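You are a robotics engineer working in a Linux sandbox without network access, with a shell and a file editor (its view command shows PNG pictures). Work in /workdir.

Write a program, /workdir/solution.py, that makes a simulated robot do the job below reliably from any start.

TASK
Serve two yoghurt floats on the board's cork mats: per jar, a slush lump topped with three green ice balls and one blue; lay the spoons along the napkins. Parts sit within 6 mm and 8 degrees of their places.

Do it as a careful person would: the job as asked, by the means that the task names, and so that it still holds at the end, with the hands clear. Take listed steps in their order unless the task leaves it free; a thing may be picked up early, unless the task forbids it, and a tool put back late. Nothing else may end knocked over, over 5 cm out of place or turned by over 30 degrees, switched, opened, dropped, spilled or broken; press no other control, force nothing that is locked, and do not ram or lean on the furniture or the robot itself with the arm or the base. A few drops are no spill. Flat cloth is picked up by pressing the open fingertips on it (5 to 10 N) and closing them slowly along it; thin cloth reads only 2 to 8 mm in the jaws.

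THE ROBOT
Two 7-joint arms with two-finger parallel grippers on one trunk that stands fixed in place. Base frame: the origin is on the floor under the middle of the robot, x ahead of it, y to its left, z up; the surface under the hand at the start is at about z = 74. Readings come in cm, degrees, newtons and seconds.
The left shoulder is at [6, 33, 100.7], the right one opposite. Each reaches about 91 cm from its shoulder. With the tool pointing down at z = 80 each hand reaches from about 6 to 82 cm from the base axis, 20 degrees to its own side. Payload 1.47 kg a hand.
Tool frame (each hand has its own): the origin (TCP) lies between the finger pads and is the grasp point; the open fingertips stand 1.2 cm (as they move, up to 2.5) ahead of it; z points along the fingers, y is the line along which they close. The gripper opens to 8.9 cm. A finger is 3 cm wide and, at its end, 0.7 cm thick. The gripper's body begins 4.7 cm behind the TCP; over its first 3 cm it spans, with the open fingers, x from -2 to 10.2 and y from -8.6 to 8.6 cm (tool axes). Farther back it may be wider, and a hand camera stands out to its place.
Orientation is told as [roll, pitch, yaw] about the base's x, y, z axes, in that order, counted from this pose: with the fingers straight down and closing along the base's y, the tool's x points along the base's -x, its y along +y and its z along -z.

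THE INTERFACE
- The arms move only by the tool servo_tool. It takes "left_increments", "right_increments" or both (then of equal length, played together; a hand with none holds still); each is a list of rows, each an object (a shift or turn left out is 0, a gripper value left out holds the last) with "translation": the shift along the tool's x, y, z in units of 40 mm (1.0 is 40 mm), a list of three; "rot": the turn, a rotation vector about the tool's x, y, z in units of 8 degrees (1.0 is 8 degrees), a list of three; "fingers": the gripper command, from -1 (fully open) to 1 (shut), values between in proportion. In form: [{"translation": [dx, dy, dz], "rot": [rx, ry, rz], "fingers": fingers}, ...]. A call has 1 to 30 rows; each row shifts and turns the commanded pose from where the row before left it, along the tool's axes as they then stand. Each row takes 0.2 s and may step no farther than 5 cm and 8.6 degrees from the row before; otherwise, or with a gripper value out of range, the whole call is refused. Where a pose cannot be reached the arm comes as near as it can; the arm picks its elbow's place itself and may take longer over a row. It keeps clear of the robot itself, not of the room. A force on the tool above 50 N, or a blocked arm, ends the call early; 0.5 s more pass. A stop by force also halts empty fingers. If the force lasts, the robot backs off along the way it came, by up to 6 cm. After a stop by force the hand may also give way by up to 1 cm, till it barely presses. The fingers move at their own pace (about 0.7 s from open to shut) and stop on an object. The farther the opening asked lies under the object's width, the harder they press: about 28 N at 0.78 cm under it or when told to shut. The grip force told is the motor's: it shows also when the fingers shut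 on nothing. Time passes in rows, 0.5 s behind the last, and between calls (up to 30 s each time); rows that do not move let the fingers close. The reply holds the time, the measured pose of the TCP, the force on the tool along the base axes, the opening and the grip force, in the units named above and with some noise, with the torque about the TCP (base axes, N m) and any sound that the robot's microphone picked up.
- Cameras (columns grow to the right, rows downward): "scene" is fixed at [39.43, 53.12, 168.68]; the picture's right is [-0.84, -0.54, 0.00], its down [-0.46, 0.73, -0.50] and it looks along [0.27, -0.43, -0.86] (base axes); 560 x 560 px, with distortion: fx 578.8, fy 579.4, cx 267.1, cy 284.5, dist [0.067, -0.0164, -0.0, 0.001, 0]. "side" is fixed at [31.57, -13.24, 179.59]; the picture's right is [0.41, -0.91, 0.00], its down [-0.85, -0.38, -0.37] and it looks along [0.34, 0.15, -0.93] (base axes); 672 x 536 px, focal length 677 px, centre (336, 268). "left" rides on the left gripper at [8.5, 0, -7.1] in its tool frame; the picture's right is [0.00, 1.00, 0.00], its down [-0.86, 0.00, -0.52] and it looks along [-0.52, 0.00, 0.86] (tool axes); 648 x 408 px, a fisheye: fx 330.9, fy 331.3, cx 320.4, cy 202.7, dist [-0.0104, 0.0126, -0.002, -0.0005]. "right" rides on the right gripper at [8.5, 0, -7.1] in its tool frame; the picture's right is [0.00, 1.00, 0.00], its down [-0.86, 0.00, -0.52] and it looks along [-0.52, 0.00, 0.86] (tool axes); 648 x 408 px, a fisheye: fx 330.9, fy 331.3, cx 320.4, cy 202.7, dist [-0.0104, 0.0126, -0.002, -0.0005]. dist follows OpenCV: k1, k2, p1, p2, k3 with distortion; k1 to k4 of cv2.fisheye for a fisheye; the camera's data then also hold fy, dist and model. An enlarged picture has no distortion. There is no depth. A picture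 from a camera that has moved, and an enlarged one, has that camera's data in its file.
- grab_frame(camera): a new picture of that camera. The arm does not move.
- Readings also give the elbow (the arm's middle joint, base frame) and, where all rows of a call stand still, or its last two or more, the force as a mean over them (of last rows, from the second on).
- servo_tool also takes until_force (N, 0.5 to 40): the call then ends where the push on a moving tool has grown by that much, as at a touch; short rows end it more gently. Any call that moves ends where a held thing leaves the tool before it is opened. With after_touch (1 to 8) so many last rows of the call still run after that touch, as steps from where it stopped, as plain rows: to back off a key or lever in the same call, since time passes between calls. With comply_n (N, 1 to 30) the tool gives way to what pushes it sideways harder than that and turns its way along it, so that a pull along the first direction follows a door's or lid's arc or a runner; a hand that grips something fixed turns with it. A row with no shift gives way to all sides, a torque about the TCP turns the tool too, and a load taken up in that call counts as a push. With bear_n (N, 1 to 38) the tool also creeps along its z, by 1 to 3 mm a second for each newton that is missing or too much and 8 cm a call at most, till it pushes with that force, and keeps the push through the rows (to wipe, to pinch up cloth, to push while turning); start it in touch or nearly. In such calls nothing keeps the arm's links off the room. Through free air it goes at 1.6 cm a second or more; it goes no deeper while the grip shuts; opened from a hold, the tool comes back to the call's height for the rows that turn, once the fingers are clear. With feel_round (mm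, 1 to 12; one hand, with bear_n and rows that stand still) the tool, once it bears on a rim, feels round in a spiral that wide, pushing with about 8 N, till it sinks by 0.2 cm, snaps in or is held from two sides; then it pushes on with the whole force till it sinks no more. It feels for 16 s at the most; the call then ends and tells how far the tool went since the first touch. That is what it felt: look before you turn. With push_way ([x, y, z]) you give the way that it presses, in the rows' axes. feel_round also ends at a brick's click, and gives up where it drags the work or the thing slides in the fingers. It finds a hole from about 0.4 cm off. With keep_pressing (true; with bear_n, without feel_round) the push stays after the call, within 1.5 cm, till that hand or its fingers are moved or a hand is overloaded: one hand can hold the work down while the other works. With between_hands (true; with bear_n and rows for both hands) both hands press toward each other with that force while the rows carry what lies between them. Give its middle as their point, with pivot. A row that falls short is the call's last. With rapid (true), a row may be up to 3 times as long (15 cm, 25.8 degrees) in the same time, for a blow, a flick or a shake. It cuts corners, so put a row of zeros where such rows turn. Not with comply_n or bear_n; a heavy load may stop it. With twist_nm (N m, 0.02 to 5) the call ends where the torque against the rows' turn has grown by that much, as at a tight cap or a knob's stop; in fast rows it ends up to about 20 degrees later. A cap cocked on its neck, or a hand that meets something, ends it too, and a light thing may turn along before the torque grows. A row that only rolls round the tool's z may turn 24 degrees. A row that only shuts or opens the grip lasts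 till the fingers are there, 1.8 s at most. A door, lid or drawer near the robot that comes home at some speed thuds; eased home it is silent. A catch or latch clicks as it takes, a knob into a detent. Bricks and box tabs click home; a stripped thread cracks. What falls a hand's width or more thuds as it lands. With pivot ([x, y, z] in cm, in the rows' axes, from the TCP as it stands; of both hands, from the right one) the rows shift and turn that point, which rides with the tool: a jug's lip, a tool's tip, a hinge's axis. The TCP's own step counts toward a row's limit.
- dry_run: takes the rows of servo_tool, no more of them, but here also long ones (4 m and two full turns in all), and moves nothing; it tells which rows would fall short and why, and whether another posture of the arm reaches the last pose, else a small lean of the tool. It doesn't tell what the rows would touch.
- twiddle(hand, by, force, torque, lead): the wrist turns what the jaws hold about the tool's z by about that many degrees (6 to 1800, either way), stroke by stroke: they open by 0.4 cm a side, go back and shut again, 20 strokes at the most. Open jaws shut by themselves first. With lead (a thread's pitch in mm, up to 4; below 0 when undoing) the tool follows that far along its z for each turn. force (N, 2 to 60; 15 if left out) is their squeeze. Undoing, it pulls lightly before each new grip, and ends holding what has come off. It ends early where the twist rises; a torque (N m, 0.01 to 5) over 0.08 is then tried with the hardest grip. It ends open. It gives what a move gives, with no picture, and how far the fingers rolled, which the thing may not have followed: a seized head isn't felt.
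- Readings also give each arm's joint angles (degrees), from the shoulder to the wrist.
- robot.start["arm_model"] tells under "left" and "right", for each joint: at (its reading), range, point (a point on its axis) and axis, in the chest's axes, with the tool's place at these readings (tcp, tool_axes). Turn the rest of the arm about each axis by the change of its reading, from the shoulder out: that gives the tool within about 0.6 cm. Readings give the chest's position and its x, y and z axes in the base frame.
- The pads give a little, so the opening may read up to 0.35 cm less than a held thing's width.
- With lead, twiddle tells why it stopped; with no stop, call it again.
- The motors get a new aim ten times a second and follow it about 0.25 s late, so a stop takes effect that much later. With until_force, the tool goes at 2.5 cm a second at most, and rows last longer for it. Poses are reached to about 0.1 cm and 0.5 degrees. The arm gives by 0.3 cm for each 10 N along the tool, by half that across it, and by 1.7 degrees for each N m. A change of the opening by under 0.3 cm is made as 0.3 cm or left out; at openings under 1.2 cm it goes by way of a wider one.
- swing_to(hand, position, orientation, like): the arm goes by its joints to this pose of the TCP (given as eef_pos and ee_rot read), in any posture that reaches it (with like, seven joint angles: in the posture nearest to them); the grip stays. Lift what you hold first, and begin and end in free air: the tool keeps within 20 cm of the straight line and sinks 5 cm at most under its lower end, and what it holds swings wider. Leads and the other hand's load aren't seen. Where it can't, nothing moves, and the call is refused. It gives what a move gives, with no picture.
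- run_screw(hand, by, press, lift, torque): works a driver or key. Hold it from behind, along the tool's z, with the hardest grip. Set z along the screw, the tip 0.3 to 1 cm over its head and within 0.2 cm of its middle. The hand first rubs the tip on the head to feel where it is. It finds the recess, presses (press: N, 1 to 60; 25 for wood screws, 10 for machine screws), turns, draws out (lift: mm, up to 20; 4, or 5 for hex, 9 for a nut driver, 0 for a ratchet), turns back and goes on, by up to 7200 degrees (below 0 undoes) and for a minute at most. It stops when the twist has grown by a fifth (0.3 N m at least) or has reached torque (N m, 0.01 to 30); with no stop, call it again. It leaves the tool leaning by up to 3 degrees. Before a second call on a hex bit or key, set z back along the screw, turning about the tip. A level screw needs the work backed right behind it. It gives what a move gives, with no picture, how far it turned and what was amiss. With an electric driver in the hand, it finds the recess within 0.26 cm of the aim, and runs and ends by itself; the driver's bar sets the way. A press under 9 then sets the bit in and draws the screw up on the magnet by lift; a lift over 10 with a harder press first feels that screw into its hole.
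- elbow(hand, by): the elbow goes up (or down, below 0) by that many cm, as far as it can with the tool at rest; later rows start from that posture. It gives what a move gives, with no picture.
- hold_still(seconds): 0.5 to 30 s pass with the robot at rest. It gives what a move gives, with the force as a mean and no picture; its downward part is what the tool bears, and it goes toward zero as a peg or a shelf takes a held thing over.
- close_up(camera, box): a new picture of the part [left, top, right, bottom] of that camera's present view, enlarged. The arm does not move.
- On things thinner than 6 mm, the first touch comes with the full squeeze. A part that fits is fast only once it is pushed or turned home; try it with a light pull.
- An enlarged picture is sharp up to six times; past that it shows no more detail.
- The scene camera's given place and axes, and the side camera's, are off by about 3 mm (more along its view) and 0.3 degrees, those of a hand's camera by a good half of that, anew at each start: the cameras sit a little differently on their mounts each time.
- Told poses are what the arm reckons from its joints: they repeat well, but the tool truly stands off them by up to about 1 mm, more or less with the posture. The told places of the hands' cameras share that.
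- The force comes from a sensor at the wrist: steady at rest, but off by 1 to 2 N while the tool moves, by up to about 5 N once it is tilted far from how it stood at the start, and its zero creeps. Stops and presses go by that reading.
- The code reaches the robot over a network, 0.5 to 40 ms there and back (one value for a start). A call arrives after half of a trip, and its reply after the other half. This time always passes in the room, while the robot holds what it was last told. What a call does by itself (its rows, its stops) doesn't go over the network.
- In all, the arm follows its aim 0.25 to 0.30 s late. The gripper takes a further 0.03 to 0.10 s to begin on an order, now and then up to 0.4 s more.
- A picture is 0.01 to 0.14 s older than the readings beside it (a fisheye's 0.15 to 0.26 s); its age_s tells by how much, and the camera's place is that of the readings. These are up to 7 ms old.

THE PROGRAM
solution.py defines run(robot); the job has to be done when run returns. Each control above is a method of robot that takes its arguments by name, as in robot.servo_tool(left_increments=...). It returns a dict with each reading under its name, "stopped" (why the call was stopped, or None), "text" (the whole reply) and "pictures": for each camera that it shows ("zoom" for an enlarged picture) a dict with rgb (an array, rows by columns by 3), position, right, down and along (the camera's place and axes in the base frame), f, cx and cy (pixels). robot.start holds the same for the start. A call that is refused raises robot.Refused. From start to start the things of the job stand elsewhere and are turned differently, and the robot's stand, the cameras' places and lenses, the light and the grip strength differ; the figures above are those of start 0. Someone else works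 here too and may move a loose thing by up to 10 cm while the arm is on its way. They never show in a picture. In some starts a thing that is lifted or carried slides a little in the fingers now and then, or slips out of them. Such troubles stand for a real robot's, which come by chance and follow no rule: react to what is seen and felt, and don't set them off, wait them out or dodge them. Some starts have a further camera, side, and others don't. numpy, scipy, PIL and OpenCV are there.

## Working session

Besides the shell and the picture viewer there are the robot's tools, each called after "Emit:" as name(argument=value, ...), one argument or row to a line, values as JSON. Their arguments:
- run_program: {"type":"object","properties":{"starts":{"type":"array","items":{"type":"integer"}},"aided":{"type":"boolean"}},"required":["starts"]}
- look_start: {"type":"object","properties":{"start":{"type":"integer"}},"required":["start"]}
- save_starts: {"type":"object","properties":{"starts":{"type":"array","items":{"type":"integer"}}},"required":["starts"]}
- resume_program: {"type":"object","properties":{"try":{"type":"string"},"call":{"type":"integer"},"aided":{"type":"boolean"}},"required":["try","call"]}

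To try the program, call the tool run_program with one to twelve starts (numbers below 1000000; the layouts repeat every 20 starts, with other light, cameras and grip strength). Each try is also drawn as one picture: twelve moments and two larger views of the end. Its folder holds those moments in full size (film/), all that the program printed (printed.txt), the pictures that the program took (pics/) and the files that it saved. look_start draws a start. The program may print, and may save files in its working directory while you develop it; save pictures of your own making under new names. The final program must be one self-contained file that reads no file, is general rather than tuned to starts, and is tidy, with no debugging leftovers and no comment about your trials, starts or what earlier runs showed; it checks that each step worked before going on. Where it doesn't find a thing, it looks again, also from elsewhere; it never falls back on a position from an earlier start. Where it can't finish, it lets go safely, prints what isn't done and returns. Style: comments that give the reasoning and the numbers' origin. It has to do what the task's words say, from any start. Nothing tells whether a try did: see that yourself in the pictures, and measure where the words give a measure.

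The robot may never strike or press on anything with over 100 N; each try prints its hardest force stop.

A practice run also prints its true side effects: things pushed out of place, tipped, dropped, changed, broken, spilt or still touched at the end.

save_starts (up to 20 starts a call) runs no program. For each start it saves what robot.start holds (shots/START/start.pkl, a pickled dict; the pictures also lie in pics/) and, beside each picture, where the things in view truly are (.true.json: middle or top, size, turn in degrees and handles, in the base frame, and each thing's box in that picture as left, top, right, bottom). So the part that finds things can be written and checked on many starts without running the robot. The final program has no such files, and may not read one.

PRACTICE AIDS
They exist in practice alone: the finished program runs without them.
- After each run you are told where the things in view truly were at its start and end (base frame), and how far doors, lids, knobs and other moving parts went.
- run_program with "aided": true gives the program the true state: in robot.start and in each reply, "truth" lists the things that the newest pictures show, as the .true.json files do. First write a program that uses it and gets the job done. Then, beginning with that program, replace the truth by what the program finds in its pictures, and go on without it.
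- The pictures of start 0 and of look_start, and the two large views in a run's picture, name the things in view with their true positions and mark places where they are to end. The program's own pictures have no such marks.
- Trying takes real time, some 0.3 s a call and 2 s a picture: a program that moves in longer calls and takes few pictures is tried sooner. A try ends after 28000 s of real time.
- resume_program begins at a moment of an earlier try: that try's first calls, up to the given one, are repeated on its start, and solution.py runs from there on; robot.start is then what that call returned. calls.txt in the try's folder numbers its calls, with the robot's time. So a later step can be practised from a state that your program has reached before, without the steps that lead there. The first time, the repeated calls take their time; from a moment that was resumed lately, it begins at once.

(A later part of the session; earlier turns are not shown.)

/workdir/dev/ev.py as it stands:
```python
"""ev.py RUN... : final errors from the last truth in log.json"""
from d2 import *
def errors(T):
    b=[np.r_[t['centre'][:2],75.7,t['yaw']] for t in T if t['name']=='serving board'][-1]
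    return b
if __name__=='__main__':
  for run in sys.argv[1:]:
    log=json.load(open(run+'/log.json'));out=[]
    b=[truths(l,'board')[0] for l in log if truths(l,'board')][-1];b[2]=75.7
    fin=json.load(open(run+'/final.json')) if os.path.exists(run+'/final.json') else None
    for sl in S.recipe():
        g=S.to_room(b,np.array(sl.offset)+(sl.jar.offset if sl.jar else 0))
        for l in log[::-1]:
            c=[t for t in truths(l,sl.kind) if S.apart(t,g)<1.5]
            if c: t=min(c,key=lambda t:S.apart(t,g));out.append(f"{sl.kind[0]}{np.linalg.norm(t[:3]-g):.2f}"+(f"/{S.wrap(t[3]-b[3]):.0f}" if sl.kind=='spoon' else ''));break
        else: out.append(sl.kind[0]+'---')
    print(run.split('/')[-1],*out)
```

```bash
cd /workdir && cat src/f_job.py | head -420
```

```text
# ---------------------------------------------------------------------------------------------
# The job.

# Places of the left camera (x, y, heading, tilt) that between them show the working area; the
# right one takes their mirror images, in an order that keeps the two hands apart.
SURVEY = ((44.0, 38.0, 0.0, 18.0), (69.0, 38.0, 0.0, 26.0), (70.0, 12.0, -10.0, 26.0),
          (45.0, 12.0, -10.0, 18.0))
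SURVEY_ORDER = ((0, 0), (1, 1), (2, 1), (1, 2), (0, 3), (3, 0))
SURVEY_HEIGHT = 111.0
ABOVE = {"jar": 19.0, "spoon": 24.0}      # a camera this far above them has its fingers clear


@dataclass(eq=False)
class Slot:
    """One place of the finished dish, as an offset from the board or from a jar's slot."""
    name: str
    kind: str
    offset: tuple
    jar: "Slot" = None
    waiting: tuple = None     # a ball's offset until its jar is full
    thing: Thing = None

    def goal(self, board, waiting=False):
        jar = self.jar and self.jar.thing
        base = board if jar is None else np.r_[jar.place[:3], board[3]]
        return Goal(np.r_[to_room(base, self.waiting if waiting else self.offset), board[3]], jar)

    def suits(self, thing, board, within):
        """Whether a thing lies that near this place, and a spoon turned by as little."""
        goal = self.goal(board).place
        turned = abs(wrap(thing.place[3] - goal[3])) * (self.kind == "spoon")
        return thing.kind == self.kind and max(apart(thing.place, goal), turned / 13.0) < within


def recipe():
    """The slots in the card's order."""
    jars = [Slot(f"jar {n}", "jar", (u, 0.0, HALF["jar"] - MAT_DEPTH)) for n, u in enumerate(MATS, 1)]
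    lumps = [Slot(f"lump in {jar.name}", "lump", (0.0, 0.0, LUMP_IN_JAR), jar) for jar in jars]
    on_lump = [0.0, 0.0, LUMP_IN_JAR + HALF["lump"] + HALF["green"]]
    balls = [Slot(f"{kind} ball in {jar.name}", kind, TOPPING_RADIUS * unit(angle) + on_lump, jar,
                  AT_WALL * unit(waiting) + on_lump)
             for jar in jars for kind, angle, waiting in TOPPING]
    spoons = [Slot(f"spoon {n}", "spoon", ((box[0] + box[1]) / 2, 0.1, HALF["spoon"]))
              for n, box in enumerate(NAPKINS, 1)]
    return jars + lumps + balls + spoons


@dataclass
class Load:
    """A thing in the fingers."""
    arm: Arm
    thing: Thing
    hold: Hold
    middle: np.ndarray        # its middle in the tool frame

    def place(self):
        pose = self.arm.aim
        return np.r_[pose[:3] + tool_axes(pose) @ self.middle, pose[3] - self.hold.heading]

    def points(self):
        return to_room(self.place(), skin(self.thing.kind))


class Job:
    def __init__(self, robot):
        self.robot, self.link = robot, Link(robot)
        self.arms = [Arm(self.link, hand) for hand in HANDS]
        self.room, self.slots = Room(), recipe()
        self.tuning = {}          # for each arm, its camera's shift and colour cast
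        self.load = None

    def note(self, *what):
        pass

    # Looking.

    def photo(self, arm):
        arm.settle()
        picture = self.robot.grab_frame(camera=arm.hand)["pictures"][arm.hand]
        return View(picture, arm.aim, arm.gap)

    def look(self, arm):
        return self.photo(arm).calibrate(*self.tuning[arm])

    def sweep(self):
        """Views of the whole table; the first sweep also calibrates the cameras."""
        photos = {arm: {} for arm in self.arms}
        for arm in self.arms:
            if arm.askew():
                self.park(arm)
        for pair in SURVEY_ORDER:
            ways = {}
            for arm, k in zip(self.arms, pair):
                x, y, heading, tilt = SURVEY[k]
                side = SIDE[arm.hand]
                pose = pose_with([x, side * y, SURVEY_HEIGHT], CAMERA, side * heading, tilt)
                ways[arm] = arm.steps([pose], 4.0)
            if self.link.play(ways):
                raise Trouble("an arm was stopped while looking the table over")
            for arm, k in zip(self.arms, pair):
                if k not in photos[arm]:
                    photos[arm][k] = self.photo(arm)
        views = []
        for arm in self.arms:
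            own = list(photos[arm].values())
            if arm not in self.tuning:
                shift = fit(own, finger_outline, [0.0] * 3, [0.5] * 3, [0.3] * 3).place
                self.tuning[arm] = shift, table_cast(own)
            views += [view.calibrate(*self.tuning[arm]) for view in own]
        return views

    def hide_jars(self, view):
        for thing in self.room.things:
            if thing.kind == "jar" and thing.served:
                view.hide(to_room(thing.place, skin("jar")))

    def survey(self):
        """Note anew where everything lies that is not served yet."""
        room, views = self.room, self.sweep()
        bare, room.area = bare_table(views)
        room.card = find_card(views, room.area)
        if room.card is not None:
            room.area &= over_box(room.card, (0.0, 99.0, -CARD_HALF, CARD_HALF), level(TABLE)) > 1.0
        for view in views:
            hide_card(view, room.card)
            self.hide_jars(view)
        yaws = np.arange(0.0, 360.0, 6.0) if room.board is None else (
            room.board[3] + np.arange(-48.0, 49.0, 6.0))
        board = find_board(views, room.area, yaws)
        if board is None:
            raise Trouble("the board is not in view")
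        room.board = board
        known = {kind: [thing.place for thing in room.loose(kind)] for kind in KINDS}
        room.things = [thing for thing in room.things if thing.served]
        for kind in KINDS:
            count = sum(slot.kind == kind for slot in self.missing())
            if count:
                places = [place for place in find(views, kind, room.area, known=known[kind])
                          if all(apart(place, thing.place) > 1.5 for thing in room.things if thing.served)]
                room.things += [Thing(kind, place) for place in places[:count]]
        room.map_clutter(views, bare)
        for thing in room.things:
            if not thing.served:
                thing.place = room.resting(thing.kind, thing.place)
                for slot in self.missing():
                    if slot.jar is None and slot.suits(thing, board, 0.7):
                        slot.thing, thing.served = thing, True

    def overlook(self, arm, point, height, heading=None):
        """A view straight down on a point, from at least that far above it."""
        heading = arm.aim[3] if heading is None else heading
        options = np.array(list(itertools.product(np.arange(-180.0, 181.0, 15.0),
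                                                  (16.0, 24.0, 32.0, 40.0), (0.0, 2.0, 4.0))))
        poses = np.array([pose_with(point + [0.0, 0.0, height + higher], CAMERA, heading + turn, tilt)
                          for turn, tilt, higher in options])
        gap = None if self.load else OPEN
        scores = rate(self.room, arm, poses, *self.bulk(arm, gap))
        scores -= np.abs(options - [0.0, 16.0, 0.0]) @ [0.02, 0.02, 0.1]
        if not np.isfinite(scores.max()):
            raise Trouble("no view from above can be reached")
        self.travel(arm, poses[scores.argmax()], gap)
        return self.look(arm)

    def holding(self, look):
        """Whether the load is in the fingers.  Round ice and slush the jaws read the same as when
        they are empty, so there only a look can tell."""
        arm, kind = self.load.arm, self.load.thing.kind
        low, high = JAWS[kind].holding
        if look and JAWS[kind].asked and slide_of(self.look(arm), kind, self.load.middle) is None:
            return False
        return low < arm.gap < high

    # Moving.

    def bulk(self, arm, gap=None):
        """The hand with its load as tool-frame points, and the things that are part of it."""
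        cloud = np.vstack(gripper(arm.gap if gap is None else gap))
        if self.load is None:
            return cloud, ()
        held = (self.load.points() - arm.aim[:3]) @ tool_axes(arm.aim)
        return np.vstack([cloud, held]), (self.load.thing,)

    def go(self, arm, *way, step=4.0, gap=None):
        """Move through free air, and make sure of having arrived with the load."""
        stopped = arm.move(*way, step=step, gap=gap)
        if self.load and not self.holding(look=stopped):
            raise Trouble(f"the {self.load.thing.kind} slipped out of the fingers")
        if stopped or np.linalg.norm(arm.measured()[:3] - way[-1][:3]) > 1.5:
            raise Trouble(f"the {arm.hand} arm did not arrive: {stopped}")

    def go_round(self, arm, pose, gap=None):
        """Go to a pose by a way that keeps clear of everything."""
        # Tilted further at mid range, the tool lines up with the forearm and the wrist flips.
        upright = apart(arm.aim, pose) > 12.0 and not (self.load and self.load.thing.kind == "jar")
        tilts = (24.0, 90.0) if upright else (90.0,)
        heights, step = (TRAVEL, TRAVEL + 5.0), 4.0
        if self.load:
            # Low and slowly: what slips out from under 4 cm stays upright, and a ball that is
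            # lost at 10 cm/s rolls less than 5 cm.
            hanging = arm.aim[2] - self.load.points()[:, 2].min()
            heights, step = hanging + BOARD_TOP + np.array([0.9, 2.3, 4.3, 10.3, 14.0]), 2.0
        cloud, skip = self.bulk(arm, gap)
        first, *way = route(self.room, arm, pose, cloud, heights, tilts, skip)
        if first[2] > arm.aim[2] + 0.1:
            self.go(arm, first, step=step / 2)
        self.go(arm, *way, step=step, gap=gap)

    def travel(self, arm, pose, gap=None):
        """The same, with a second try in the arm's best posture.  A swing would spill a jar."""
        try:
            self.go_round(arm, pose, gap)
        except OutOfReach:
            if self.load and self.load.thing.kind == "jar":
                raise
            arm.rise(arm.home[2])
            arm.swing_home()
            self.go_round(arm, pose, gap)

    def park(self, arm):
        """Stand aside, high and on the arm's own side."""
        if np.abs(arm.aim - arm.home).max() > 2.0:
            self.travel(arm, arm.home, OPEN)
        if arm.askew():
            arm.swing_home()

    def make_ready(self, arm):
        """Leave the table to this arm, in a posture from which it reaches all of its range."""
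        for other in self.arms:
            if other is not arm or arm.askew():
                self.park(other)

    def nearest_arm(self, place):
        return min(self.arms, key=lambda arm: apart(arm.shoulder, place))

    # Taking and putting.

    def take(self, plan):
        arm, thing, kind = plan.arm, plan.thing, plan.thing.kind
        jaws = JAWS[kind]

        def grasp():
            return pose_for(arm, kind, plan.hold, Goal(thing.place))

        def sighted(views):
            found = refit(views, kind, thing.place)
            if found is None:
                raise Trouble(f"the {kind} is not where it was")
            return self.room.resting(kind, found.place)

        if kind == "jar":         # only from straight above does its rim show evenly all round
            far = self.overlook(arm, thing.place[:3], ABOVE["jar"], grasp()[3])
        else:
            self.travel(arm, raised(grasp()), OPEN)
            far = self.look(arm)
        thing.place = sighted([far])
        # A second look, with the fingertips just above it, is as late as a look can be.
        above = {"jar": 7.0, "spoon": 5.0}.get(kind, 3.5)
        self.travel(arm, shifted(grasp(), [0.0, 0.0, above]), max(jaws.wide, 5.0))
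        near = self.look(arm)
        place = sighted([near])
        if apart(place, thing.place) > 0.5:
            thing.place = place
        elif kind != "jar":
            thing.place = sighted([far, near])
        pose = grasp()
        self.go(arm, shifted(pose, [0.0, 0.0, above - 0.7]), gap=jaws.wide)
        if arm.feel(pose, 4.0, 0.3):
            if arm.aim[2] > pose[2] + 0.45:
                raise Trouble(f"the fingers met something on the way down to the {kind}")
            arm.move(shifted(arm.aim, [0.0, 0.0, 0.3]))
        arm.grip(jaws.asked)
        arm.settle()
        middle = (thing.place[:3] - arm.aim[:3]) @ tool_axes(arm.aim)
        self.load = Load(arm, thing, plan.hold, middle * [1.0, 0.0, 1.0])     # the jaws centre it
        if not self.holding(look=False):
            raise Trouble(f"the fingers missed the {kind}")

    def put_pose(self, goal):
        """The best pose for the load at the goal."""
        load = self.load
        kind, family = load.thing.kind, load.hold.family
        choices = [hold for hold in holds(kind) if hold.family == family]
        best = ranked(self.room, load.arm, load.thing, goal, choices, load.middle)
        if not best:
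            raise Trouble(f"the {kind} can't be brought to its place")
        return pose_for(load.arm, kind, best[family][1], goal, load.middle)

    def release(self):
        arm, thing = self.load.arm, self.load.thing
        thing.place, self.load = self.load.place(), None
        arm.grip(JAWS[thing.kind].loose)
        self.go(arm, shifted(arm.aim, [0.0, 0.0, 6.5 if thing.kind == "jar" else 3.0]), step=1.5)

    def set_down(self, pose):
        """Lower the load till it stands, and let it go."""
        arm, kind = self.load.arm, self.load.thing.kind
        near = shifted(pose, [0.0, 0.0, 0.9])
        met = arm.feel(near, 4.0, 0.4)
        if not met:
            arm.trim(near)
            met = arm.feel(shifted(pose, [0.0, 0.0, -0.6]), 2.0, 0.1)
        self.note("down", met, arm.aim - pose)
        if met and arm.aim[2] > pose[2] + 1.5:
            raise Trouble(f"the {kind} met something on the way down")
        self.release()

    def put_on_table(self, goal):
        pose = self.put_pose(goal)
        self.travel(self.load.arm, shifted(pose, [0.0, 0.0, 2.0]))
        self.set_down(pose)

    def put_on_board(self, slot):
        arm = self.load.arm
        pose = self.put_pose(slot.goal(self.room.board))
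        self.travel(arm, shifted(pose, [0.0, 0.0, 2.0]))
        view = self.look(arm)
        view.hide(self.load.points())
        self.sight_board(view)
        self.set_down(pose)

    def put_in_jar(self, slot):
        load, room, jar = self.load, self.room, slot.jar.thing
        arm = load.arm
        view = self.overlook(arm, jar.place[:3], ABOVE["jar"], self.put_pose(slot.goal(room.board))[3])
        slide = slide_of(view, slot.kind, load.middle)
        self.note("inhand", load.middle, slide, slide_of.last.agree)
        if slide is None:
            raise Trouble(f"the {slot.kind} is not in the fingers")
        if abs(slide) > 0.3:      # less than that is within the measure's scatter
            load.middle[2] += slide
        view.hide(load.points())
        self.sight_jar(view, jar)
        goal = slot.goal(room.board)
        if slot.kind in BALLS:
            goal = drop_point(goal, self.balls_in(slot.jar))
        pose = self.put_pose(goal)
        above = shifted(pose, [0.0, 0.0, 2.5 if slot.kind == "lump" else 0.8])
        self.go(arm, raised(above, min(arm.aim[2], TRAVEL)), above, step=2.0)
        if arm.feel(pose, 3.0, 0.2):
            self.note("touch", arm.aim - pose)
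            pose[2] = arm.aim[2] + 0.1
        arm.trim(pose)
        self.note("aim", load.place()[:3] - jar.place[:3], goal.place[:2] - jar.place[:2], [round(apart(o.thing.place, load.place()), 2) for o in self.within(slot.jar)[1:] if o.thing])
        self.release()

    # Checking and mending.

    def within(self, jar_slot):
        """The slots of a jar, the lump's first."""
        return [slot for slot in self.slots if slot.jar is jar_slot]

    def balls_in(self, jar_slot):
        return [slot.thing for slot in self.within(jar_slot)[1:] if slot.thing]

    def sight_board(self, view):
        """The board's place as a near view shows it, which is twice as exact as the survey's."""
        self.hide_jars(view)
        board = fit_board([view], self.room.board, 0.6)
        self.note("board", board.place - self.room.board, board.agree, board.cover)
        if board.cover < 0.2:     # a jar in the hand can hide nearly all of it
            return self.room.board
        if board.agree < 0.5 or apart(board.place, self.room.board) > 0.9:
            raise Trouble("the board is not where it was")
        return board.place

    def sight_jar(self, view, jar):
        rim = fit([view], outline_of("jar"), jar.place, (1.0, 1.0, 0.0, 0.0), (2.0, 2.0, 0.02, 0.04))
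        self.note("rim", (rim.place - jar.place)[:2], rim.agree, rim.cover)
        if rim.agree < 0.6:
            raise Trouble("a jar is not where it was")
        jar.place[:2] = rim.place[:2]

    def check_on_board(self, arm, slot, within):
        """Look at a served jar or spoon.  If it is not that near its place, it is loose again."""
        room, thing = self.room, slot.thing
        view = self.overlook(arm, slot.goal(room.board).place[:3], ABOVE[slot.kind])
        found = refit([view], slot.kind, slot.goal(room.board).place, 1.0)
        if found is None:
            slot.thing, thing.served = None, False
            raise Trouble(f"the {slot.kind} is not where it was put")
        thing.place = room.resting(slot.kind, found.place)
        room.board = self.sight_board(view)       # in one picture, the camera's errors cancel
        self.note("check", slot.name, thing.place - slot.goal(room.board).place)
        if not slot.suits(thing, room.board, within):
            slot.thing, thing.served = None, False

    def look_into(self, arm, jar, heading):
        """The places of the balls in a jar, by kind; while there are none, that of its lump."""
        view = self.overlook(arm, jar.place[:3], ABOVE["jar"], heading)
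        self.sight_jar(view, jar)
        mouth = np.hypot(MAP_X - jar.place[0], MAP_Y - jar.place[1]) < MOUTH - 0.5
        floor = jar.place[2] + LUMP_IN_JAR + HALF["lump"]
        seen = {kind: find([view], kind, mouth, floor) for kind in BALLS}
        if not any(seen.values()):
            seen["lump"] = find_sunk_lump(view, jar.place)
        return seen

    def take_stock(self, arm, jar_slot):
        """See what lies in a jar, and match it to the jar's slots."""
        room, jar, within = self.room, jar_slot.thing, self.within(jar_slot)
        known = [slot.kind for slot in within if slot.thing]
        for turn in (0.0, 90.0):      # if something seems to be gone, another side may show it
            seen = self.look_into(arm, jar, arm.aim[3] + turn * np.sign(arm.bearing(jar.place) - arm.aim[3]))
            if all(len(places) >= known.count(kind) for kind, places in seen.items()):
                break
        # Balls can't pass one another, so they are matched in their order from the blue one on.
        blue_goal = within[-1].goal(room.board).place
        blue = (seen["blue"] or [blue_goal])[0]

        def after(first, place):
            return (direction(jar.place, place) - direction(jar.place, first)) % 360.0

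        for kind, places in seen.items():
            slots = [slot for slot in within if slot.kind == kind]
            goals = [slot.goal(room.board).place for slot in slots]
            misfit = [[(after(blue, place) - after(blue_goal, goal)) ** 2 for place in places]
                      for goal in goals]
            for slot in slots:
```

```bash
cd /workdir && sed -n 420,570p src/f_job.py; cat dev/wrap.py; cat dev/rep.sh
```

```text
            for slot in slots:
                slot.thing = None
            for i, j in zip(*optimize.linear_sum_assignment(misfit)):
                place = places[j] if kind == "lump" else np.r_[places[j][:2], goals[i][2:]]
                slots[i].thing = Thing(kind, place, True)
        self.note("stock", *[(slot.thing.place - jar.place)[:2] for slot in within if slot.thing], "off", *[round(apart(slot.thing.place, slot.goal(room.board).place), 2) for slot in within if slot.thing], [slot.thing.place for slot in within[:1] if slot.thing and slot.thing.place[2] > 80.5])

    def stroke(self, arm, kind, first, last):
        """Rest the shut fingertips lightly on what lies under the first pose, and draw them on."""
        self.travel(arm, raised(first), 0.0)
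        self.go(arm, shifted(first, [0.0, 0.0, 4.0 if kind == "lump" else 2.5]), step=2.0)
        near = shifted(first, [0.0, 0.0, 0.5])
        met = arm.feel(near, 2.5, 0.2)
        if not met:
            arm.trim(near)
            met = arm.feel(shifted(first, [0.0, 0.0, -0.6]), 1.5, 0.07)
        f0 = np.array(arm.read("contact_force")); z0 = arm.aim[2] - first[2]
        if met:
            # The stop leaves the fingers barely touching; each 0.1 cm deeper adds some 1.5 N.
            arm.move(shifted(arm.aim, [0.0, 0.0, -0.15 if kind == "lump" else -0.07]))
            f1 = np.array(arm.read("contact_force"))
            arm.feel(arm.aim + last - first, 5.0, 0.1)
            self.note("stroke", first[3:], (last - first)[:3], z0, f0[2], f1[2], np.array(arm.read("contact_force")))
        else:
            self.note("no stroke", met, z0, f0)
        arm.rise(TRAVEL)

    def next_stroke(self, arm, jar_slot):
        """The stroke that does a jar most good, or None.  Till the last ball is in, the others
        belong against the glass, to leave room for those that are still to fall."""
        (lump, *tops), balls = self.within(jar_slot), self.balls_in(jar_slot)
        waiting = 0 < len(balls) < len(tops)
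        targets = {slot.thing: slot.goal(self.room.board, waiting).place
                   for slot in (tops if balls else [lump]) if slot.thing}
        close = 0.2 if waiting else 0.3 if balls else 0.25
        jar = jar_slot.thing
        if lump.thing and not balls and lump.thing.place[2] > jar.place[2] + LUMP_IN_JAR + 0.6:
            poses = plan_topple(arm, jar, lump.thing)
            self.note("topple", poses)
            return poses and ("lump", *poses)
        if any(apart(thing.place, target) > close for thing, target in targets.items()):
            for thing, by in useful_shifts(jar_slot.thing, targets):
                poses = plan_stroke(arm, jar_slot.thing, thing, set(balls) - {thing}, by)
                if poses is not None:
                    return thing.kind, *poses
            self.note("stuck")
        return None

    def tend(self, arm, jar_slot):
        """Look into a jar and shift what lies amiss, stroke by stroke."""
        if apart(arm.shoulder, jar_slot.thing.place) > 73.0:      # it would have to lean much
            arm = self.nearest_arm(jar_slot.thing.place)
        self.make_ready(arm)
        self.take_stock(arm, jar_slot)
        for _ in range(24):
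            stroke = self.next_stroke(arm, jar_slot)
            if stroke is None:
                break
            self.stroke(arm, *stroke)
            self.take_stock(arm, jar_slot)

    def review(self):
        """Look at all that is served: it may have been moved, or something has fallen in."""
        for slot in self.slots:
            if slot.thing and slot.jar is None:
                arm = self.nearest_arm(slot.thing.place)
                self.make_ready(arm)
                self.check_on_board(arm, slot, 0.5)
                if slot.kind == "jar" and slot.thing:
                    self.tend(arm, slot)

    # The steps.

    def serve(self, slot):
        """One attempt at a slot, or at the first leg of it."""
        room = self.room
        things, goal = room.loose(slot.kind), slot.goal(room.board)
        if not things:
            raise Trouble(f"no {slot.kind} is in view")
        in_the_way = [thing for thing in things if apart(thing.place, goal.place) < 4.0]
        plan = plan_move(room, self.arms, in_the_way or things, goal)
        if plan is None:
            raise Trouble(f"no {slot.kind} can be reached")
        self.note("plan", slot.name, plan.arm.hand, plan.thing.place, plan.hold.family, plan.hold.heading, plan.hold.tilt, plan.score)
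        self.make_ready(plan.arm)
        if plan.goal is goal and slot.jar is None:        # the hand's own errors then cancel
            room.board = self.sight_board(self.overlook(plan.arm, goal.place[:3], ABOVE[slot.kind]))
        self.take(plan)
        if plan.goal is not goal:
            self.put_on_table(plan.goal)
        elif slot.jar is None:
            self.put_on_board(slot)
            slot.thing, plan.thing.served = plan.thing, True
            self.check_on_board(plan.arm, slot, 0.35)
        else:
            self.put_in_jar(slot)
            slot.thing = plan.thing
            room.things.remove(plan.thing)
            lacking = len(self.missing())
            self.tend(plan.arm, slot.jar)
            if len(self.missing()) > lacking:
                raise Trouble(f"the {slot.kind} did not land in the jar")

    def clear_hands(self):
        """Put a load back where it came from, or else straight down, and raise the open hands."""
        if self.load and self.holding(look=True):
            try:
                self.put_on_table(Goal(self.load.thing.place))
            except Trouble:
                if self.load:
                    arm = self.load.arm
                    arm.feel(shifted(arm.aim, [0.0, 0.0, TABLE - arm.aim[2]]), 3.0, 0.3)
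                    self.release()
        self.load = None
        for arm in self.arms:
            arm.sync()
            if 0.3 < arm.gap and arm.aim[2] < TRAVEL - 1.0:
                arm.grip(min(arm.gap + 1.0, OPEN))
            arm.rise(TRAVEL + 5.0)
            arm.grip(OPEN)

    def missing(self):
        return [slot for slot in self.slots if slot.thing is None]

    def run(self):
        attempts = 36             # 14 things, some of them handled twice
        for _ in range(8):
            try:
                self.clear_hands()
                self.survey()
                self.review()
                while self.missing() and attempts:
                    attempts -= 1
                    self.serve(self.missing()[0])
                self.review()
                if not (self.missing() and attempts):
                    break
            except (Trouble, self.robot.Refused) as trouble:
                print(f"Looking again: {trouble}.")
        with contextlib.suppress(Trouble, self.robot.Refused):
            self.clear_hands()
            for arm in self.arms:
                self.park(arm)
        names = [slot.name for slot in self.slots
                 if not (slot.thing and slot.suits(slot.thing, self.room.board, 0.55))]
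        print("Not done: " + ", ".join(names) if names else "Both floats are served.")


def run(robot):
    Job(robot).run()


# dev wrapper
import json, time, traceback
np.set_printoptions(precision=2, suppress=True, linewidth=200)
LOG = []
NOTES = open('notes.txt', 'w')
_init = Trouble.__init__
def _noted(self, *a):
    _init(self, *a)
    if not isinstance(self, OutOfReach): print('TROUBLE', *a, file=NOTES)
Trouble.__init__ = _noted
class DevJob(Job):
    def photo(self, arm):
        arm.settle()
        d = self.robot.grab_frame(camera=arm.hand)
        import inspect
        fr = [f.function for f in inspect.stack()[1:5]]
        LOG.append(dict(hand=arm.hand, pose=arm.aim.tolist(), gap=arm.gap, truth=d.get('truth'), by=fr, t=d.get('time_s'),
                        tuning=[np.array(a).tolist() for a in self.tuning[arm]] if arm in self.tuning else None,
                        load=self.load and [self.load.thing.kind, self.load.middle.tolist(), self.load.hold.heading],
                        board=None if self.room.board is None else self.room.board.tolist(),
                        slots=[None if s.thing is None else s.thing.place.tolist() for s in self.slots]))
        return View(d["pictures"][arm.hand], arm.aim, arm.gap)
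    def note(self, *what):
        print(f"[{len(LOG)} t{self.link.reading['time_s']:.0f}]", *[round(float(w), 2) if isinstance(w, (float, np.floating)) else tuple(map(float, w)) if isinstance(w, tuple) else w for w in what], file=NOTES, flush=True)
    def survey(self):
        super().survey()
        self.note("survey", self.room.board, [sum(t.kind == k for t in self.room.things) for k in KINDS])
    def take(self, plan):
        super().take(plan)
        self.note("took", plan.thing.place, self.load.middle, plan.arm.gap, plan.arm.read("grip_force"))
    def release(self):
        a = self.load.arm
        self.note("release", a.aim, a.gap, a.read("grip_force"), np.array(a.read("contact_force")))
        super().release()
    def clear_hands(self):
        self.note("clear", *[a.gap for a in self.arms], self.link.reading.get("text", "")[:0])
        super().clear_hands()
_servo = Link.play
def servo(self, rows, gap=None, **o):
    try: st = _servo(self, rows, gap, **o)
    except OutOfReach:
        print("   short:", *[f'{a.hand} {w[-1].round()} {a.aim.round()} {np.round(a.read("joint angles"))} {a.slack(w[-1]):.1f}' for a, w in rows.items()], [v[-70:] for k, v in self.reading.items() if "out of reach" in k], file=NOTES)
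        raise
    snd = [l for l in self.reading["text"].splitlines() if "sound" in l.lower() or "heard" in l.lower()]
    if (st and "until_force" not in o) or snd: print("   servo:", st, snd, self.reading["time_s"], file=NOTES)
    return st
Link.play = servo
_swing = Arm.swing_home
def swing(self):
    print("   swing", self.hand, self.aim, self.read("joint angles"), file=NOTES); _swing(self)
Arm.swing_home = swing
def run(robot):
    try:
        DevJob(robot).run()
    except Exception:
        traceback.print_exc(file=NOTES); print('CRASH', traceback.format_exc()[-300:])
    json.dump(LOG, open('log.json', 'w'))
#!/bin/bash
cd /workdir/dev; R=$(ls -d ../runs/$1_start*); python3 ev.py $R; for r in $R; do grep -E "TROUBLE|short|stuck|servo|no stroke|touch|Error" $r/notes.txt | cut -c1-${2:-170} | head -8 | sed "s|^|${r##*start} |"; done
```

```bash
cd /workdir && cat src/e_plan.py
```

```text
# ---------------------------------------------------------------------------------------------
# What stands on the table, and the choice of hand, hold and way.

ABOVE_RIM = 0.2               # the fingers don't fit into a jar with a load: they stop this high
BETWEEN_FORKS = -2.8          # v of the one place where a spoon on its rest can be taken
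LOW_TOP, REST_TOP = TABLE + 0.9, TABLE + 2.5


@dataclass
class Jaws:
    """Openings for one kind of thing.  Ice and slush dent when they are squeezed by more than
    about 0.2 cm, however little force the motor tells, so they are held by opening, not by force."""
    wide: float               # on the way down to it
    asked: float              # to hold it
    holding: tuple            # what the opening reads with it in the grip
    loose: float              # to let it go


JAWS = {"jar": Jaws(OPEN, 0.0, (7.1, 8.3), OPEN), "lump": Jaws(6.6, 4.52, (4.6, 5.2), 6.6),
        "green": Jaws(4.0, 2.25, (2.0, 2.6), 3.0), "spoon": Jaws(2.6, 0.0, (0.5, 1.4), 2.2)}
JAWS["blue"] = JAWS["green"]


@dataclass
class Goal:
    place: np.ndarray
    jar: Thing = None         # the jar that the thing goes into, if any


@dataclass
class Hold:
    """How the hand stands to a thing."""
    middle: np.ndarray        # the thing's middle in the tool frame
    heading: float            # for a spoon, counted from the spoon's yaw
    tilt: float
    roll: float
    cost: float
    family: tuple             # a thing taken by one hold can be put down by any of its family


def holds(kind):
    """The holds for a kind of thing.  Tilting adds reach, about 4 cm for each 10 degrees."""
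    end = tip(np.mean(JAWS[kind].holding))
    found = []

    def add(on_thing, in_tool, headings, tilt, roll, cost, family):
        axes = tool_axes([0.0, 0.0, 0.0, headings[0], tilt, roll])
        middle = np.array(in_tool) - np.array(on_thing) @ axes
        found.extend(Hold(middle, heading, tilt, roll, cost, family) for heading in headings)

    for tilt in np.arange(-24.0, 49.0, 8.0) if kind == "spoon" else np.arange(0.0, 41.0, 8.0):
        sin, cos = np.sin(np.radians(tilt)), np.cos(np.radians(tilt))
        cost = (tilt / 24.0) ** 2
        if kind == "jar":
            # As near the belly as the rim allows: there is room for 5.55 cm behind the tips.
            below_rim = min(5.1, (5.55 - 3.33 * sin) / cos)
            add((0, 0, HALF[kind] - below_rim), (0, 0, end), HEADINGS, tilt, 0.0, 2 * cost, tilt)
        elif kind == "lump":
            # By its upper half, so that it hangs well into the jar's mouth before it is let go.
            add((0, 0, 0.5 * PAD * sin - 0.1), (0, 0, end), HEADINGS, tilt, 0.0, 2 * cost, tilt)
        elif kind in BALLS:
            # The pads' lowest corners go 0.95 below its middle, or less if it lies in a hollow.
            for low, extra in ((0.95, 0.0), (0.55, 1.5)):
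                depth = min(0.8, (low - PAD * (1.0 - sin) * sin) / cos)
                if depth > 0.3:
                    add((0, 0, 0), (-PAD * sin, 0, end - depth), HEADINGS, tilt, 0.0,
                        cost + extra, None)
        else:
            # By the handle, the pads' lowest corners 0.2 above its underside.  Beside a jar the
            # gripper is too wide, so it has to stand or lean toward one end of the spoon.
            for v, heading, roll in itertools.product((BETWEEN_FORKS, -5.4, -0.2), (90.0, 270.0),
                                                      (0.0, -10.0, 10.0)):
                add((0, v, PAD * abs(sin) - 0.3 + 0.01 * abs(roll)), (0, 0, end), [heading], tilt,
                    roll, 0.5 * cost + 0.15 * abs(roll) + 0.3 * abs(v - BETWEEN_FORKS),
                    (v, heading, tilt, roll))
    return found


class Room:
    """What is known to stand on the table."""

    def __init__(self):
        self.things, self.board, self.card = [], None, None
        self.area = None          # the map's cells in which things can lie
        self.clutter = {}         # the distance from other things, by their height

    def loose(self, kind):
        return [thing for thing in self.things if thing.kind == kind and not thing.served]

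    def map_clutter(self, views, bare):
        """Whatever is neither bare table nor known is the dish or the mould, both 0.9 high, or
        the spoons' wooden rest, whose forks are 2.5 high."""
        taken = ~bare & self.area & (over_box(self.board, BOARD, level(TABLE)) > 1.5)
        wood = taken & (top_view(views, "red", TABLE) > 0.25)
        for thing in self.things:
            # Seen from the side, a thing also hides some of the table beside it.
            distance = thing.beside(level(TABLE)) - {"jar": 3.5, "lump": 1.5}.get(thing.kind, 1.0)
            if thing.kind == "jar":
                wood &= distance > 0.0
            if thing.kind == "jar" or taken[(distance > 0.0) & (distance < 0.8)].mean() < 0.5:
                taken &= distance > 0.0
        self.clutter = {}
        for top, region in ((LOW_TOP, ndimage.binary_closing(taken, iterations=4)),
                            (REST_TOP, wood)):
            region = ndimage.binary_opening(region, np.ones((6, 6)))
            if region.any():
                self.clutter[top] = CELL * (ndimage.distance_transform_edt(~region) - 1.0)

    def resting(self, kind, place):
        """The place with the height that a thing has when it lies there."""
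        def within(top, point):
            return top in self.clutter and self.clutter[top][cells(point)] < 0.0

        point = to_room(place, [0.0, BETWEEN_FORKS if kind == "spoon" else 0.0, 0.0])
        if over_box(self.board, BOARD, point) < 0.0:
            on_mat = min(apart(to_own(self.board, point), (u, 0.0)) for u in MATS) < (
                2.3 if kind in BALLS else 0.8 if kind == "jar" else 0.0)
            floor = BOARD_TOP - MAT_DEPTH * on_mat
        elif kind == "spoon" and within(REST_TOP, point):
            floor = TABLE + 1.6
        else:                                     # the dish's floor and the mould's hollows
            floor = TABLE + 0.45 * (kind != "jar" and within(LOW_TOP, point))
        return np.r_[place[:2], floor + HALF[kind], place[3]]

    def on_rest(self, kind, place):
        return (kind == "spoon" and place[2] > TABLE + 1.3
                and over_box(self.board, BOARD, place[:3]) > 0.0)

    def clearance(self, points, skip=()):
        """The distance of each point from all but the things (or clutter heights) to skip.
        Heights are known better than outlines, so room above a flat thing counts five times."""
        def over(top):
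            return 5.0 * (points[..., 2] - top)

        room = over(-np.inf if TABLE in skip else TABLE)
        if self.board is not None:
            room = np.minimum(room, corner(over_box(self.board, BOARD, points), over(BOARD_TOP)))
        for top, distance in self.clutter.items():
            if top not in skip:
                room = np.minimum(room, corner(distance[cells(points)], over(top)))
        if self.card is not None:
            u, v, z = np.moveaxis(to_own(self.card, points), -1, 0)
            lean = np.radians(CARD_LEAN)
            before = corner(z * np.sin(lean) - u * np.cos(lean), np.abs(v) - CARD_HALF)
            room = np.minimum(room, corner(before, z - CARD_HEIGHT))
        low, high = points.reshape(-1, 3).min(0) - 12.0, points.reshape(-1, 3).max(0) + 12.0
        for thing in self.things:
            if thing in skip or (thing.place[:3] < low).any() or (thing.place[:3] > high).any():
                continue
            above = points[..., 2] - thing.place[2] - HALF[thing.kind]
            room = np.minimum(room, corner(thing.beside(points), 2.0 * above))
        return room

    def room_at(self, poses, cloud, skip=()):
        """The least clearance of a cloud of tool-frame points at each pose."""
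        return self.clearance(carried(poses, cloud), skip).min(1)


def pose_for(arm, kind, hold, goal, middle=None):
    """The pose in which the hand takes or lets go a thing at the goal."""
    heading = hold.heading + (goal.place[3] if kind == "spoon" else 0.0)
    bearing = arm.bearing(goal.place)
    pose = pose_with(goal.place[:3], hold.middle if middle is None else middle,
                     bearing + wrap(heading - bearing), hold.tilt, hold.roll)
    if goal.jar is not None:
        corner_of_pad = tool_axes(pose) @ [-PAD, 0.0, tip(JAWS[kind].asked)]
        pose[2] = goal.jar.place[2] + HALF["jar"] + ABOVE_RIM - corner_of_pad[2]
    return pose


def rate(room, arm, poses, cloud, skip=()):
    """How well each pose suits the arm: 0 at best, -inf if it is out of reach or has no room.
    All obstacles stand on the table, so the way straight down to a free pose is free."""
    slack = np.minimum(arm.slack(poses), arm.slack([raised(pose) for pose in poses]))
    clear = np.zeros(len(poses))
    if (slack > 0.0).any():
        clear[slack > 0.0] = room.room_at(poses[slack > 0.0], cloud, skip)
    twist = np.abs(poses[:, 3] - arm.bearing(poses))
    score = -(2.0 * np.maximum(1.5 - clear, 0.0) ** 2 + 0.5 * np.maximum(2.0 - slack, 0.0)
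              + (twist / 150.0) ** 2)
    return np.where(clear > 0.15, score, -np.inf)


def ranked(room, arm, thing, goal, choices, middle=None):
    """The best (score, hold) of each family for the thing at the goal."""
    jaws = JAWS[thing.kind]
    skip = [thing] + [other for other in room.things if goal.jar and other.served]
    if room.on_rest(thing.kind, goal.place):
        choices = [hold for hold in choices if hold.family[0] == BETWEEN_FORKS]
        skip.append(REST_TOP)
    poses = np.array([pose_for(arm, thing.kind, hold, goal, middle) for hold in choices])
    cloud = np.vstack(gripper(jaws.wide) + gripper(np.mean(jaws.holding))[0:8:4])
    scores = rate(room, arm, poses, cloud, skip)
    best = {}
    for score, hold in zip(scores - [hold.cost for hold in choices], choices):
        if score > best.get(hold.family, (-np.inf,))[0]:
            best[hold.family] = score, hold
    return best


@dataclass
class Plan:
    score: float
    arm: Arm
    thing: Thing
    hold: Hold
    goal: Goal


def plan_move(room, arms, things, goal):
    """The best way to bring one of the things to the goal.  If no hand can do it well in one go,
    the plan ends at a free spot of the table from which it can be taken anew."""
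    kind = things[0].kind
    choices = holds(kind)

    def options(thing, at):
        return [ranked(room, arm, thing, at, choices) for arm in arms]

    def join(thing, first, last, at):
        plans = [Plan(score + put[family][0], arm, thing, hold, at)
                 for arm, take, put in zip(arms, first, last)
                 for family, (score, hold) in take.items() if family in put]
        return max(plans, key=lambda plan: plan.score, default=Plan(-np.inf, None, thing, None, at))

    takes = {thing: options(thing, Goal(thing.place)) for thing in things}
    puts = options(things[0], goal)
    best = max((join(thing, takes[thing], puts, goal) for thing in things),
               key=lambda plan: plan.score)
    detour = 8.0              # what a second handling costs, in the units of the scores
    if best.score < -detour:
        thing = max(things, key=lambda thing: max(
            [score for take in takes[thing] for score, _ in take.values()], default=-np.inf))
        for spot in itertools.islice(free_spots(room, thing, goal), 60 if kind == "spoon" else 8):
            there = options(thing, spot)
            first = join(thing, takes[thing], there, spot)
            first.score += join(thing, there, puts, goal).score - detour
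            best = max(best, first, key=lambda plan: plan.score)
    return best if np.isfinite(best.score) else None


def free_spots(room, thing, goal):
    """Bare spots where both hands reach, on which the thing can be set down for a moment."""
    points = np.array(list(itertools.product(np.arange(32.0, 70.0, 3.0), np.arange(-24.0, 25.0, 3.0),
                                             [TABLE])))
    spare = room.clearance(points, (TABLE, thing)) - RADIUS[thing.kind]
    spare[~room.area[cells(points)]] = 0.0
    merit = np.minimum(spare, 3.5) - 0.05 * np.hypot(points[:, 0] - 45.0, 2.0 * points[:, 1])
    for k in np.argsort(-merit):
        if spare[k] > 1.0:
            for yaw in np.arange(0.0, 360.0, 30.0) if thing.kind == "spoon" else [0.0]:
                yield Goal(np.r_[points[k, :2], TABLE + HALF[thing.kind], yaw])


def shifts_within(most, step):
    """A grid of level shifts of at most that length."""
    line = np.arange(-most, most + step / 2, step)
    grid = np.array(list(itertools.product(line, line, [0.0])))
    return grid[np.linalg.norm(grid, axis=1) <= most]


def distances(points, place):
    return np.linalg.norm(points[..., :2] - place[:2], axis=-1)


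def drop_point(goal, balls):
    """The goal moved by a little, so that a ball falling there passes the rim and the other
    balls by as much as it can: a graze would send it across the jar."""
    points, radius = goal.place[:3] + shifts_within(0.6, 0.02), RADIUS["green"]
    spare = [MOUTH - 0.1 - radius - distances(points, goal.jar.place)]
    spare += [distances(points, ball.place) - 2.0 * radius for ball in balls]
    best = np.argmax(np.min(spare, 0).clip(max=0.3) - 0.1 * distances(points, goal.place))
    return Goal(np.r_[points[best], goal.place[3]], goal.jar)


def useful_shifts(jar, targets):
    """Shifts that bring the things in a jar nearer to their targets, as (thing, shift), the best
    first.  Balls go round the axis, all the same way, as far as the glass and the others allow."""
    axis, found = jar.place, []
    turns = [direction(axis, thing.place) - direction(axis, target)
             for thing, target in targets.items()]
    common = direction(np.zeros(2), unit(np.array(turns)).sum(0))
    for (thing, target), most in itertools.product(targets.items(), (0.8, 0.5, 0.3)):
        shifts = shifts_within(most, 0.05)
        points, radius = thing.place[:3] + shifts, apart(target, axis)
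        turn = common + wrap(direction(axis, points) - direction(axis, target) - common)
        error = (distances(points, axis) - radius) ** 2 + (radius * np.radians(turn)) ** 2
        length = np.linalg.norm(shifts, axis=1)
        free = (length > 0.12) & (distances(points, axis) < max(AT_WALL, apart(thing.place, axis)) + 0.03)
        for other, part in itertools.product(targets.keys() - {thing}, (0.5, 1.0)):
            touching = min(2.0 * RADIUS[thing.kind], apart(thing.place, other.place))
            free &= distances(thing.place[:3] + part * shifts, other.place) > touching - 0.01
        gain = (error[length.argmin()] - error) * free
        if gain.max() > 0.03:
            found.append((gain.max(), thing, shifts[gain.argmax()]))
    return [(thing, shift) for _, thing, shift in sorted(found, key=lambda item: -item[0])]


def touches(rolls):
    """The ways in which the shut fingertips can rest on a thing, as columns: heading from the
    bearing, tilt, roll, the touching point's x and y in the tool frame, and how far beside the
    thing's top that is.  Leaning fingers touch with their lowest edge; on a ball also with
    their end face, and then the last number is NaN."""
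    found = []
    for turn, tilt, roll in itertools.product(np.arange(-135.0, 136.0, 15.0), np.arange(-16.0, 33.0, 8.0),
                                              np.arange(-24.0, 25.0, 8.0)):
        xs, ys = (-1.2, -0.6, 0.0, 0.6, 1.2), (-0.3, 0.0, 0.3)
        found += itertools.product([turn], [tilt], [roll], [-PAD * np.sign(tilt)] if tilt else xs,
                                   [0.7 * np.sign(roll)] if roll else ys, [0.0] if rolls else (0.0, 0.5, 1.0))
        if rolls and 0.0 < np.hypot(tilt, roll) < 26.0:
            found += itertools.product([turn], [tilt], [roll], xs, ys, [np.nan])
    return np.array(found).T


def plan_stroke(arm, jar, thing, others, by):
    """First and last pose of a stroke that shifts a thing within a jar, with the shut fingertips
    resting on it; None if the fingers don't fit.  A lump is dragged along, while a ball rolls
    and so goes half as far as the fingers."""
    rolls = thing.kind in BALLS
    turn, tilt, roll, x, y, back = touches(rolls)
    heading, flat, back = arm.bearing(jar.place) + turn, np.isnan(back), np.nan_to_num(back)
    normal = np.where(flat[:, None], -tool_axes(pose_with(0.0, UP, heading, tilt, roll))[..., 2], UP)
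    rolled = rolls * (normal[:, 2:] * by - np.outer(normal @ by, UP))
    touch = thing.place[:3] + HALF[thing.kind] * normal - rolled / 2 - back[:, None] * unit(heading)
    first = pose_with(touch, np.c_[x, y, np.full_like(x, tip(0.0))], heading, tilt, roll)
    last = first + np.c_[by + rolled, np.zeros_like(rolled)]
    sideways = np.abs(unit(heading + 90.0) @ by)
    cost = (0.2 * np.abs(x) + (1.0 + flat) * (tilt ** 2 + 2.0 * roll ** 2) / 400.0
            + np.abs(heading - arm.aim[3]) / 180.0
            + back * (0.3 + sideways)             # a drag beside its middle would turn the lump
            + rolls * 2.0 * np.maximum(np.abs(y) + sideways / 2 - 0.4, 0.0))
    slack = np.minimum(arm.slack(first), arm.slack(shifted(last, 5.0 * UP)))
    cost += 0.5 * np.maximum(1.5 - slack, 0.0)
    order = np.flatnonzero(slack > 0.0)
    order = order[cost[order].argsort()]
    cloud = np.vstack([gripper(0.0)[k] for k in (0, 1, 2, 4, 5, 6)])
    for part in np.array_split(order, 6):         # the cheapest first: this takes long
        points = np.hstack([carried(first[part], cloud), carried(last[part], cloud)])
        inside = points[..., 2] < jar.place[2] + HALF["jar"] + 0.5
        spare = MOUTH - (distances(points, jar.place) * inside).max(1)
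        for ball in others:
            gap = np.linalg.norm(points - ball.place[:3], axis=2).min(1) - RADIUS[ball.kind]
            spare = np.minimum(spare, 2.0 * gap)
        if (spare > 0.15).any():
            best = part[np.argmax(5.0 * np.minimum(spare, 0.45) - cost[part] - 99.0 * (spare <= 0.15))]
            return first[best], last[best]
    return None


def plan_topple(arm, jar, lump):
    """The same for a lump on its edge: its crest is drawn toward the side of its underside, or
    the other way if the glass leaves no room there."""
    crest = Thing("lump", lump.place + [0.0, 0.0, RADIUS["lump"] - HALF["lump"], 0.0])
    for way, length in itertools.product((-1.0, 1.0), (2.2, 1.7, 1.2, 0.7)):
        poses = plan_stroke(arm, jar, crest, (), way * length * unit(lump.place[3]))
        if poses is not None:
            return poses
    return None


def route(room, arm, goal, cloud, heights, tilts, skip=()):
    """Waypoints to a pose: up, across and down, as low and as straight as there is room for, and
    on the way tilted by no more than the first of the tilts that the arm's reach allows."""
    start = arm.aim
    across = unit(direction(start, goal) + 90.0)
    ends = itertools.product(*[sorted({max(height, pose[2]) for height in heights})
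                               for pose in (start, goal)])
    ways = sorted(itertools.product(tilts, ends, (0.0, -8.0, 8.0, -15.0, 15.0, -24.0, 24.0),
                                    (0.5, 0.25, 0.75)),
                  key=lambda way: (way[0], 0.7 * way[1][0] + 0.3 * way[1][1] + 0.12 * abs(way[2])))
    best = -np.inf, None
    for tilt, (leaving, arriving), aside, part in ways:
        first, last = raised(start, leaving), raised(goal, arriving)
        straight = first + part * (last - first)
        middle = np.minimum(shifted(straight, aside * across), [999.0, 999.0, leaving, 999.0, tilt, 999.0])
        bent = np.abs(middle - straight).max() > 1.0
        poses = np.vstack([np.linspace(a, b, 3 + int(np.abs(b - a).max() / 2.0))
                           for a, b in ((first, middle), (middle, last))])
        room_left = room.room_at(poses, cloud, skip)
        # Where the way begins or ends in a tight place, it need not be roomier than that.
        margin = min(room_left.min() - min(1.5, room_left[0], room_left[-1]) + 0.2,
                     arm.slack(poses).min() + 0.8)
        if margin > best[0]:
            best = margin, [first, middle, last, goal] if bent else [first, last, goal]
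        if margin > 0.0:
            break
    return best[1]
```

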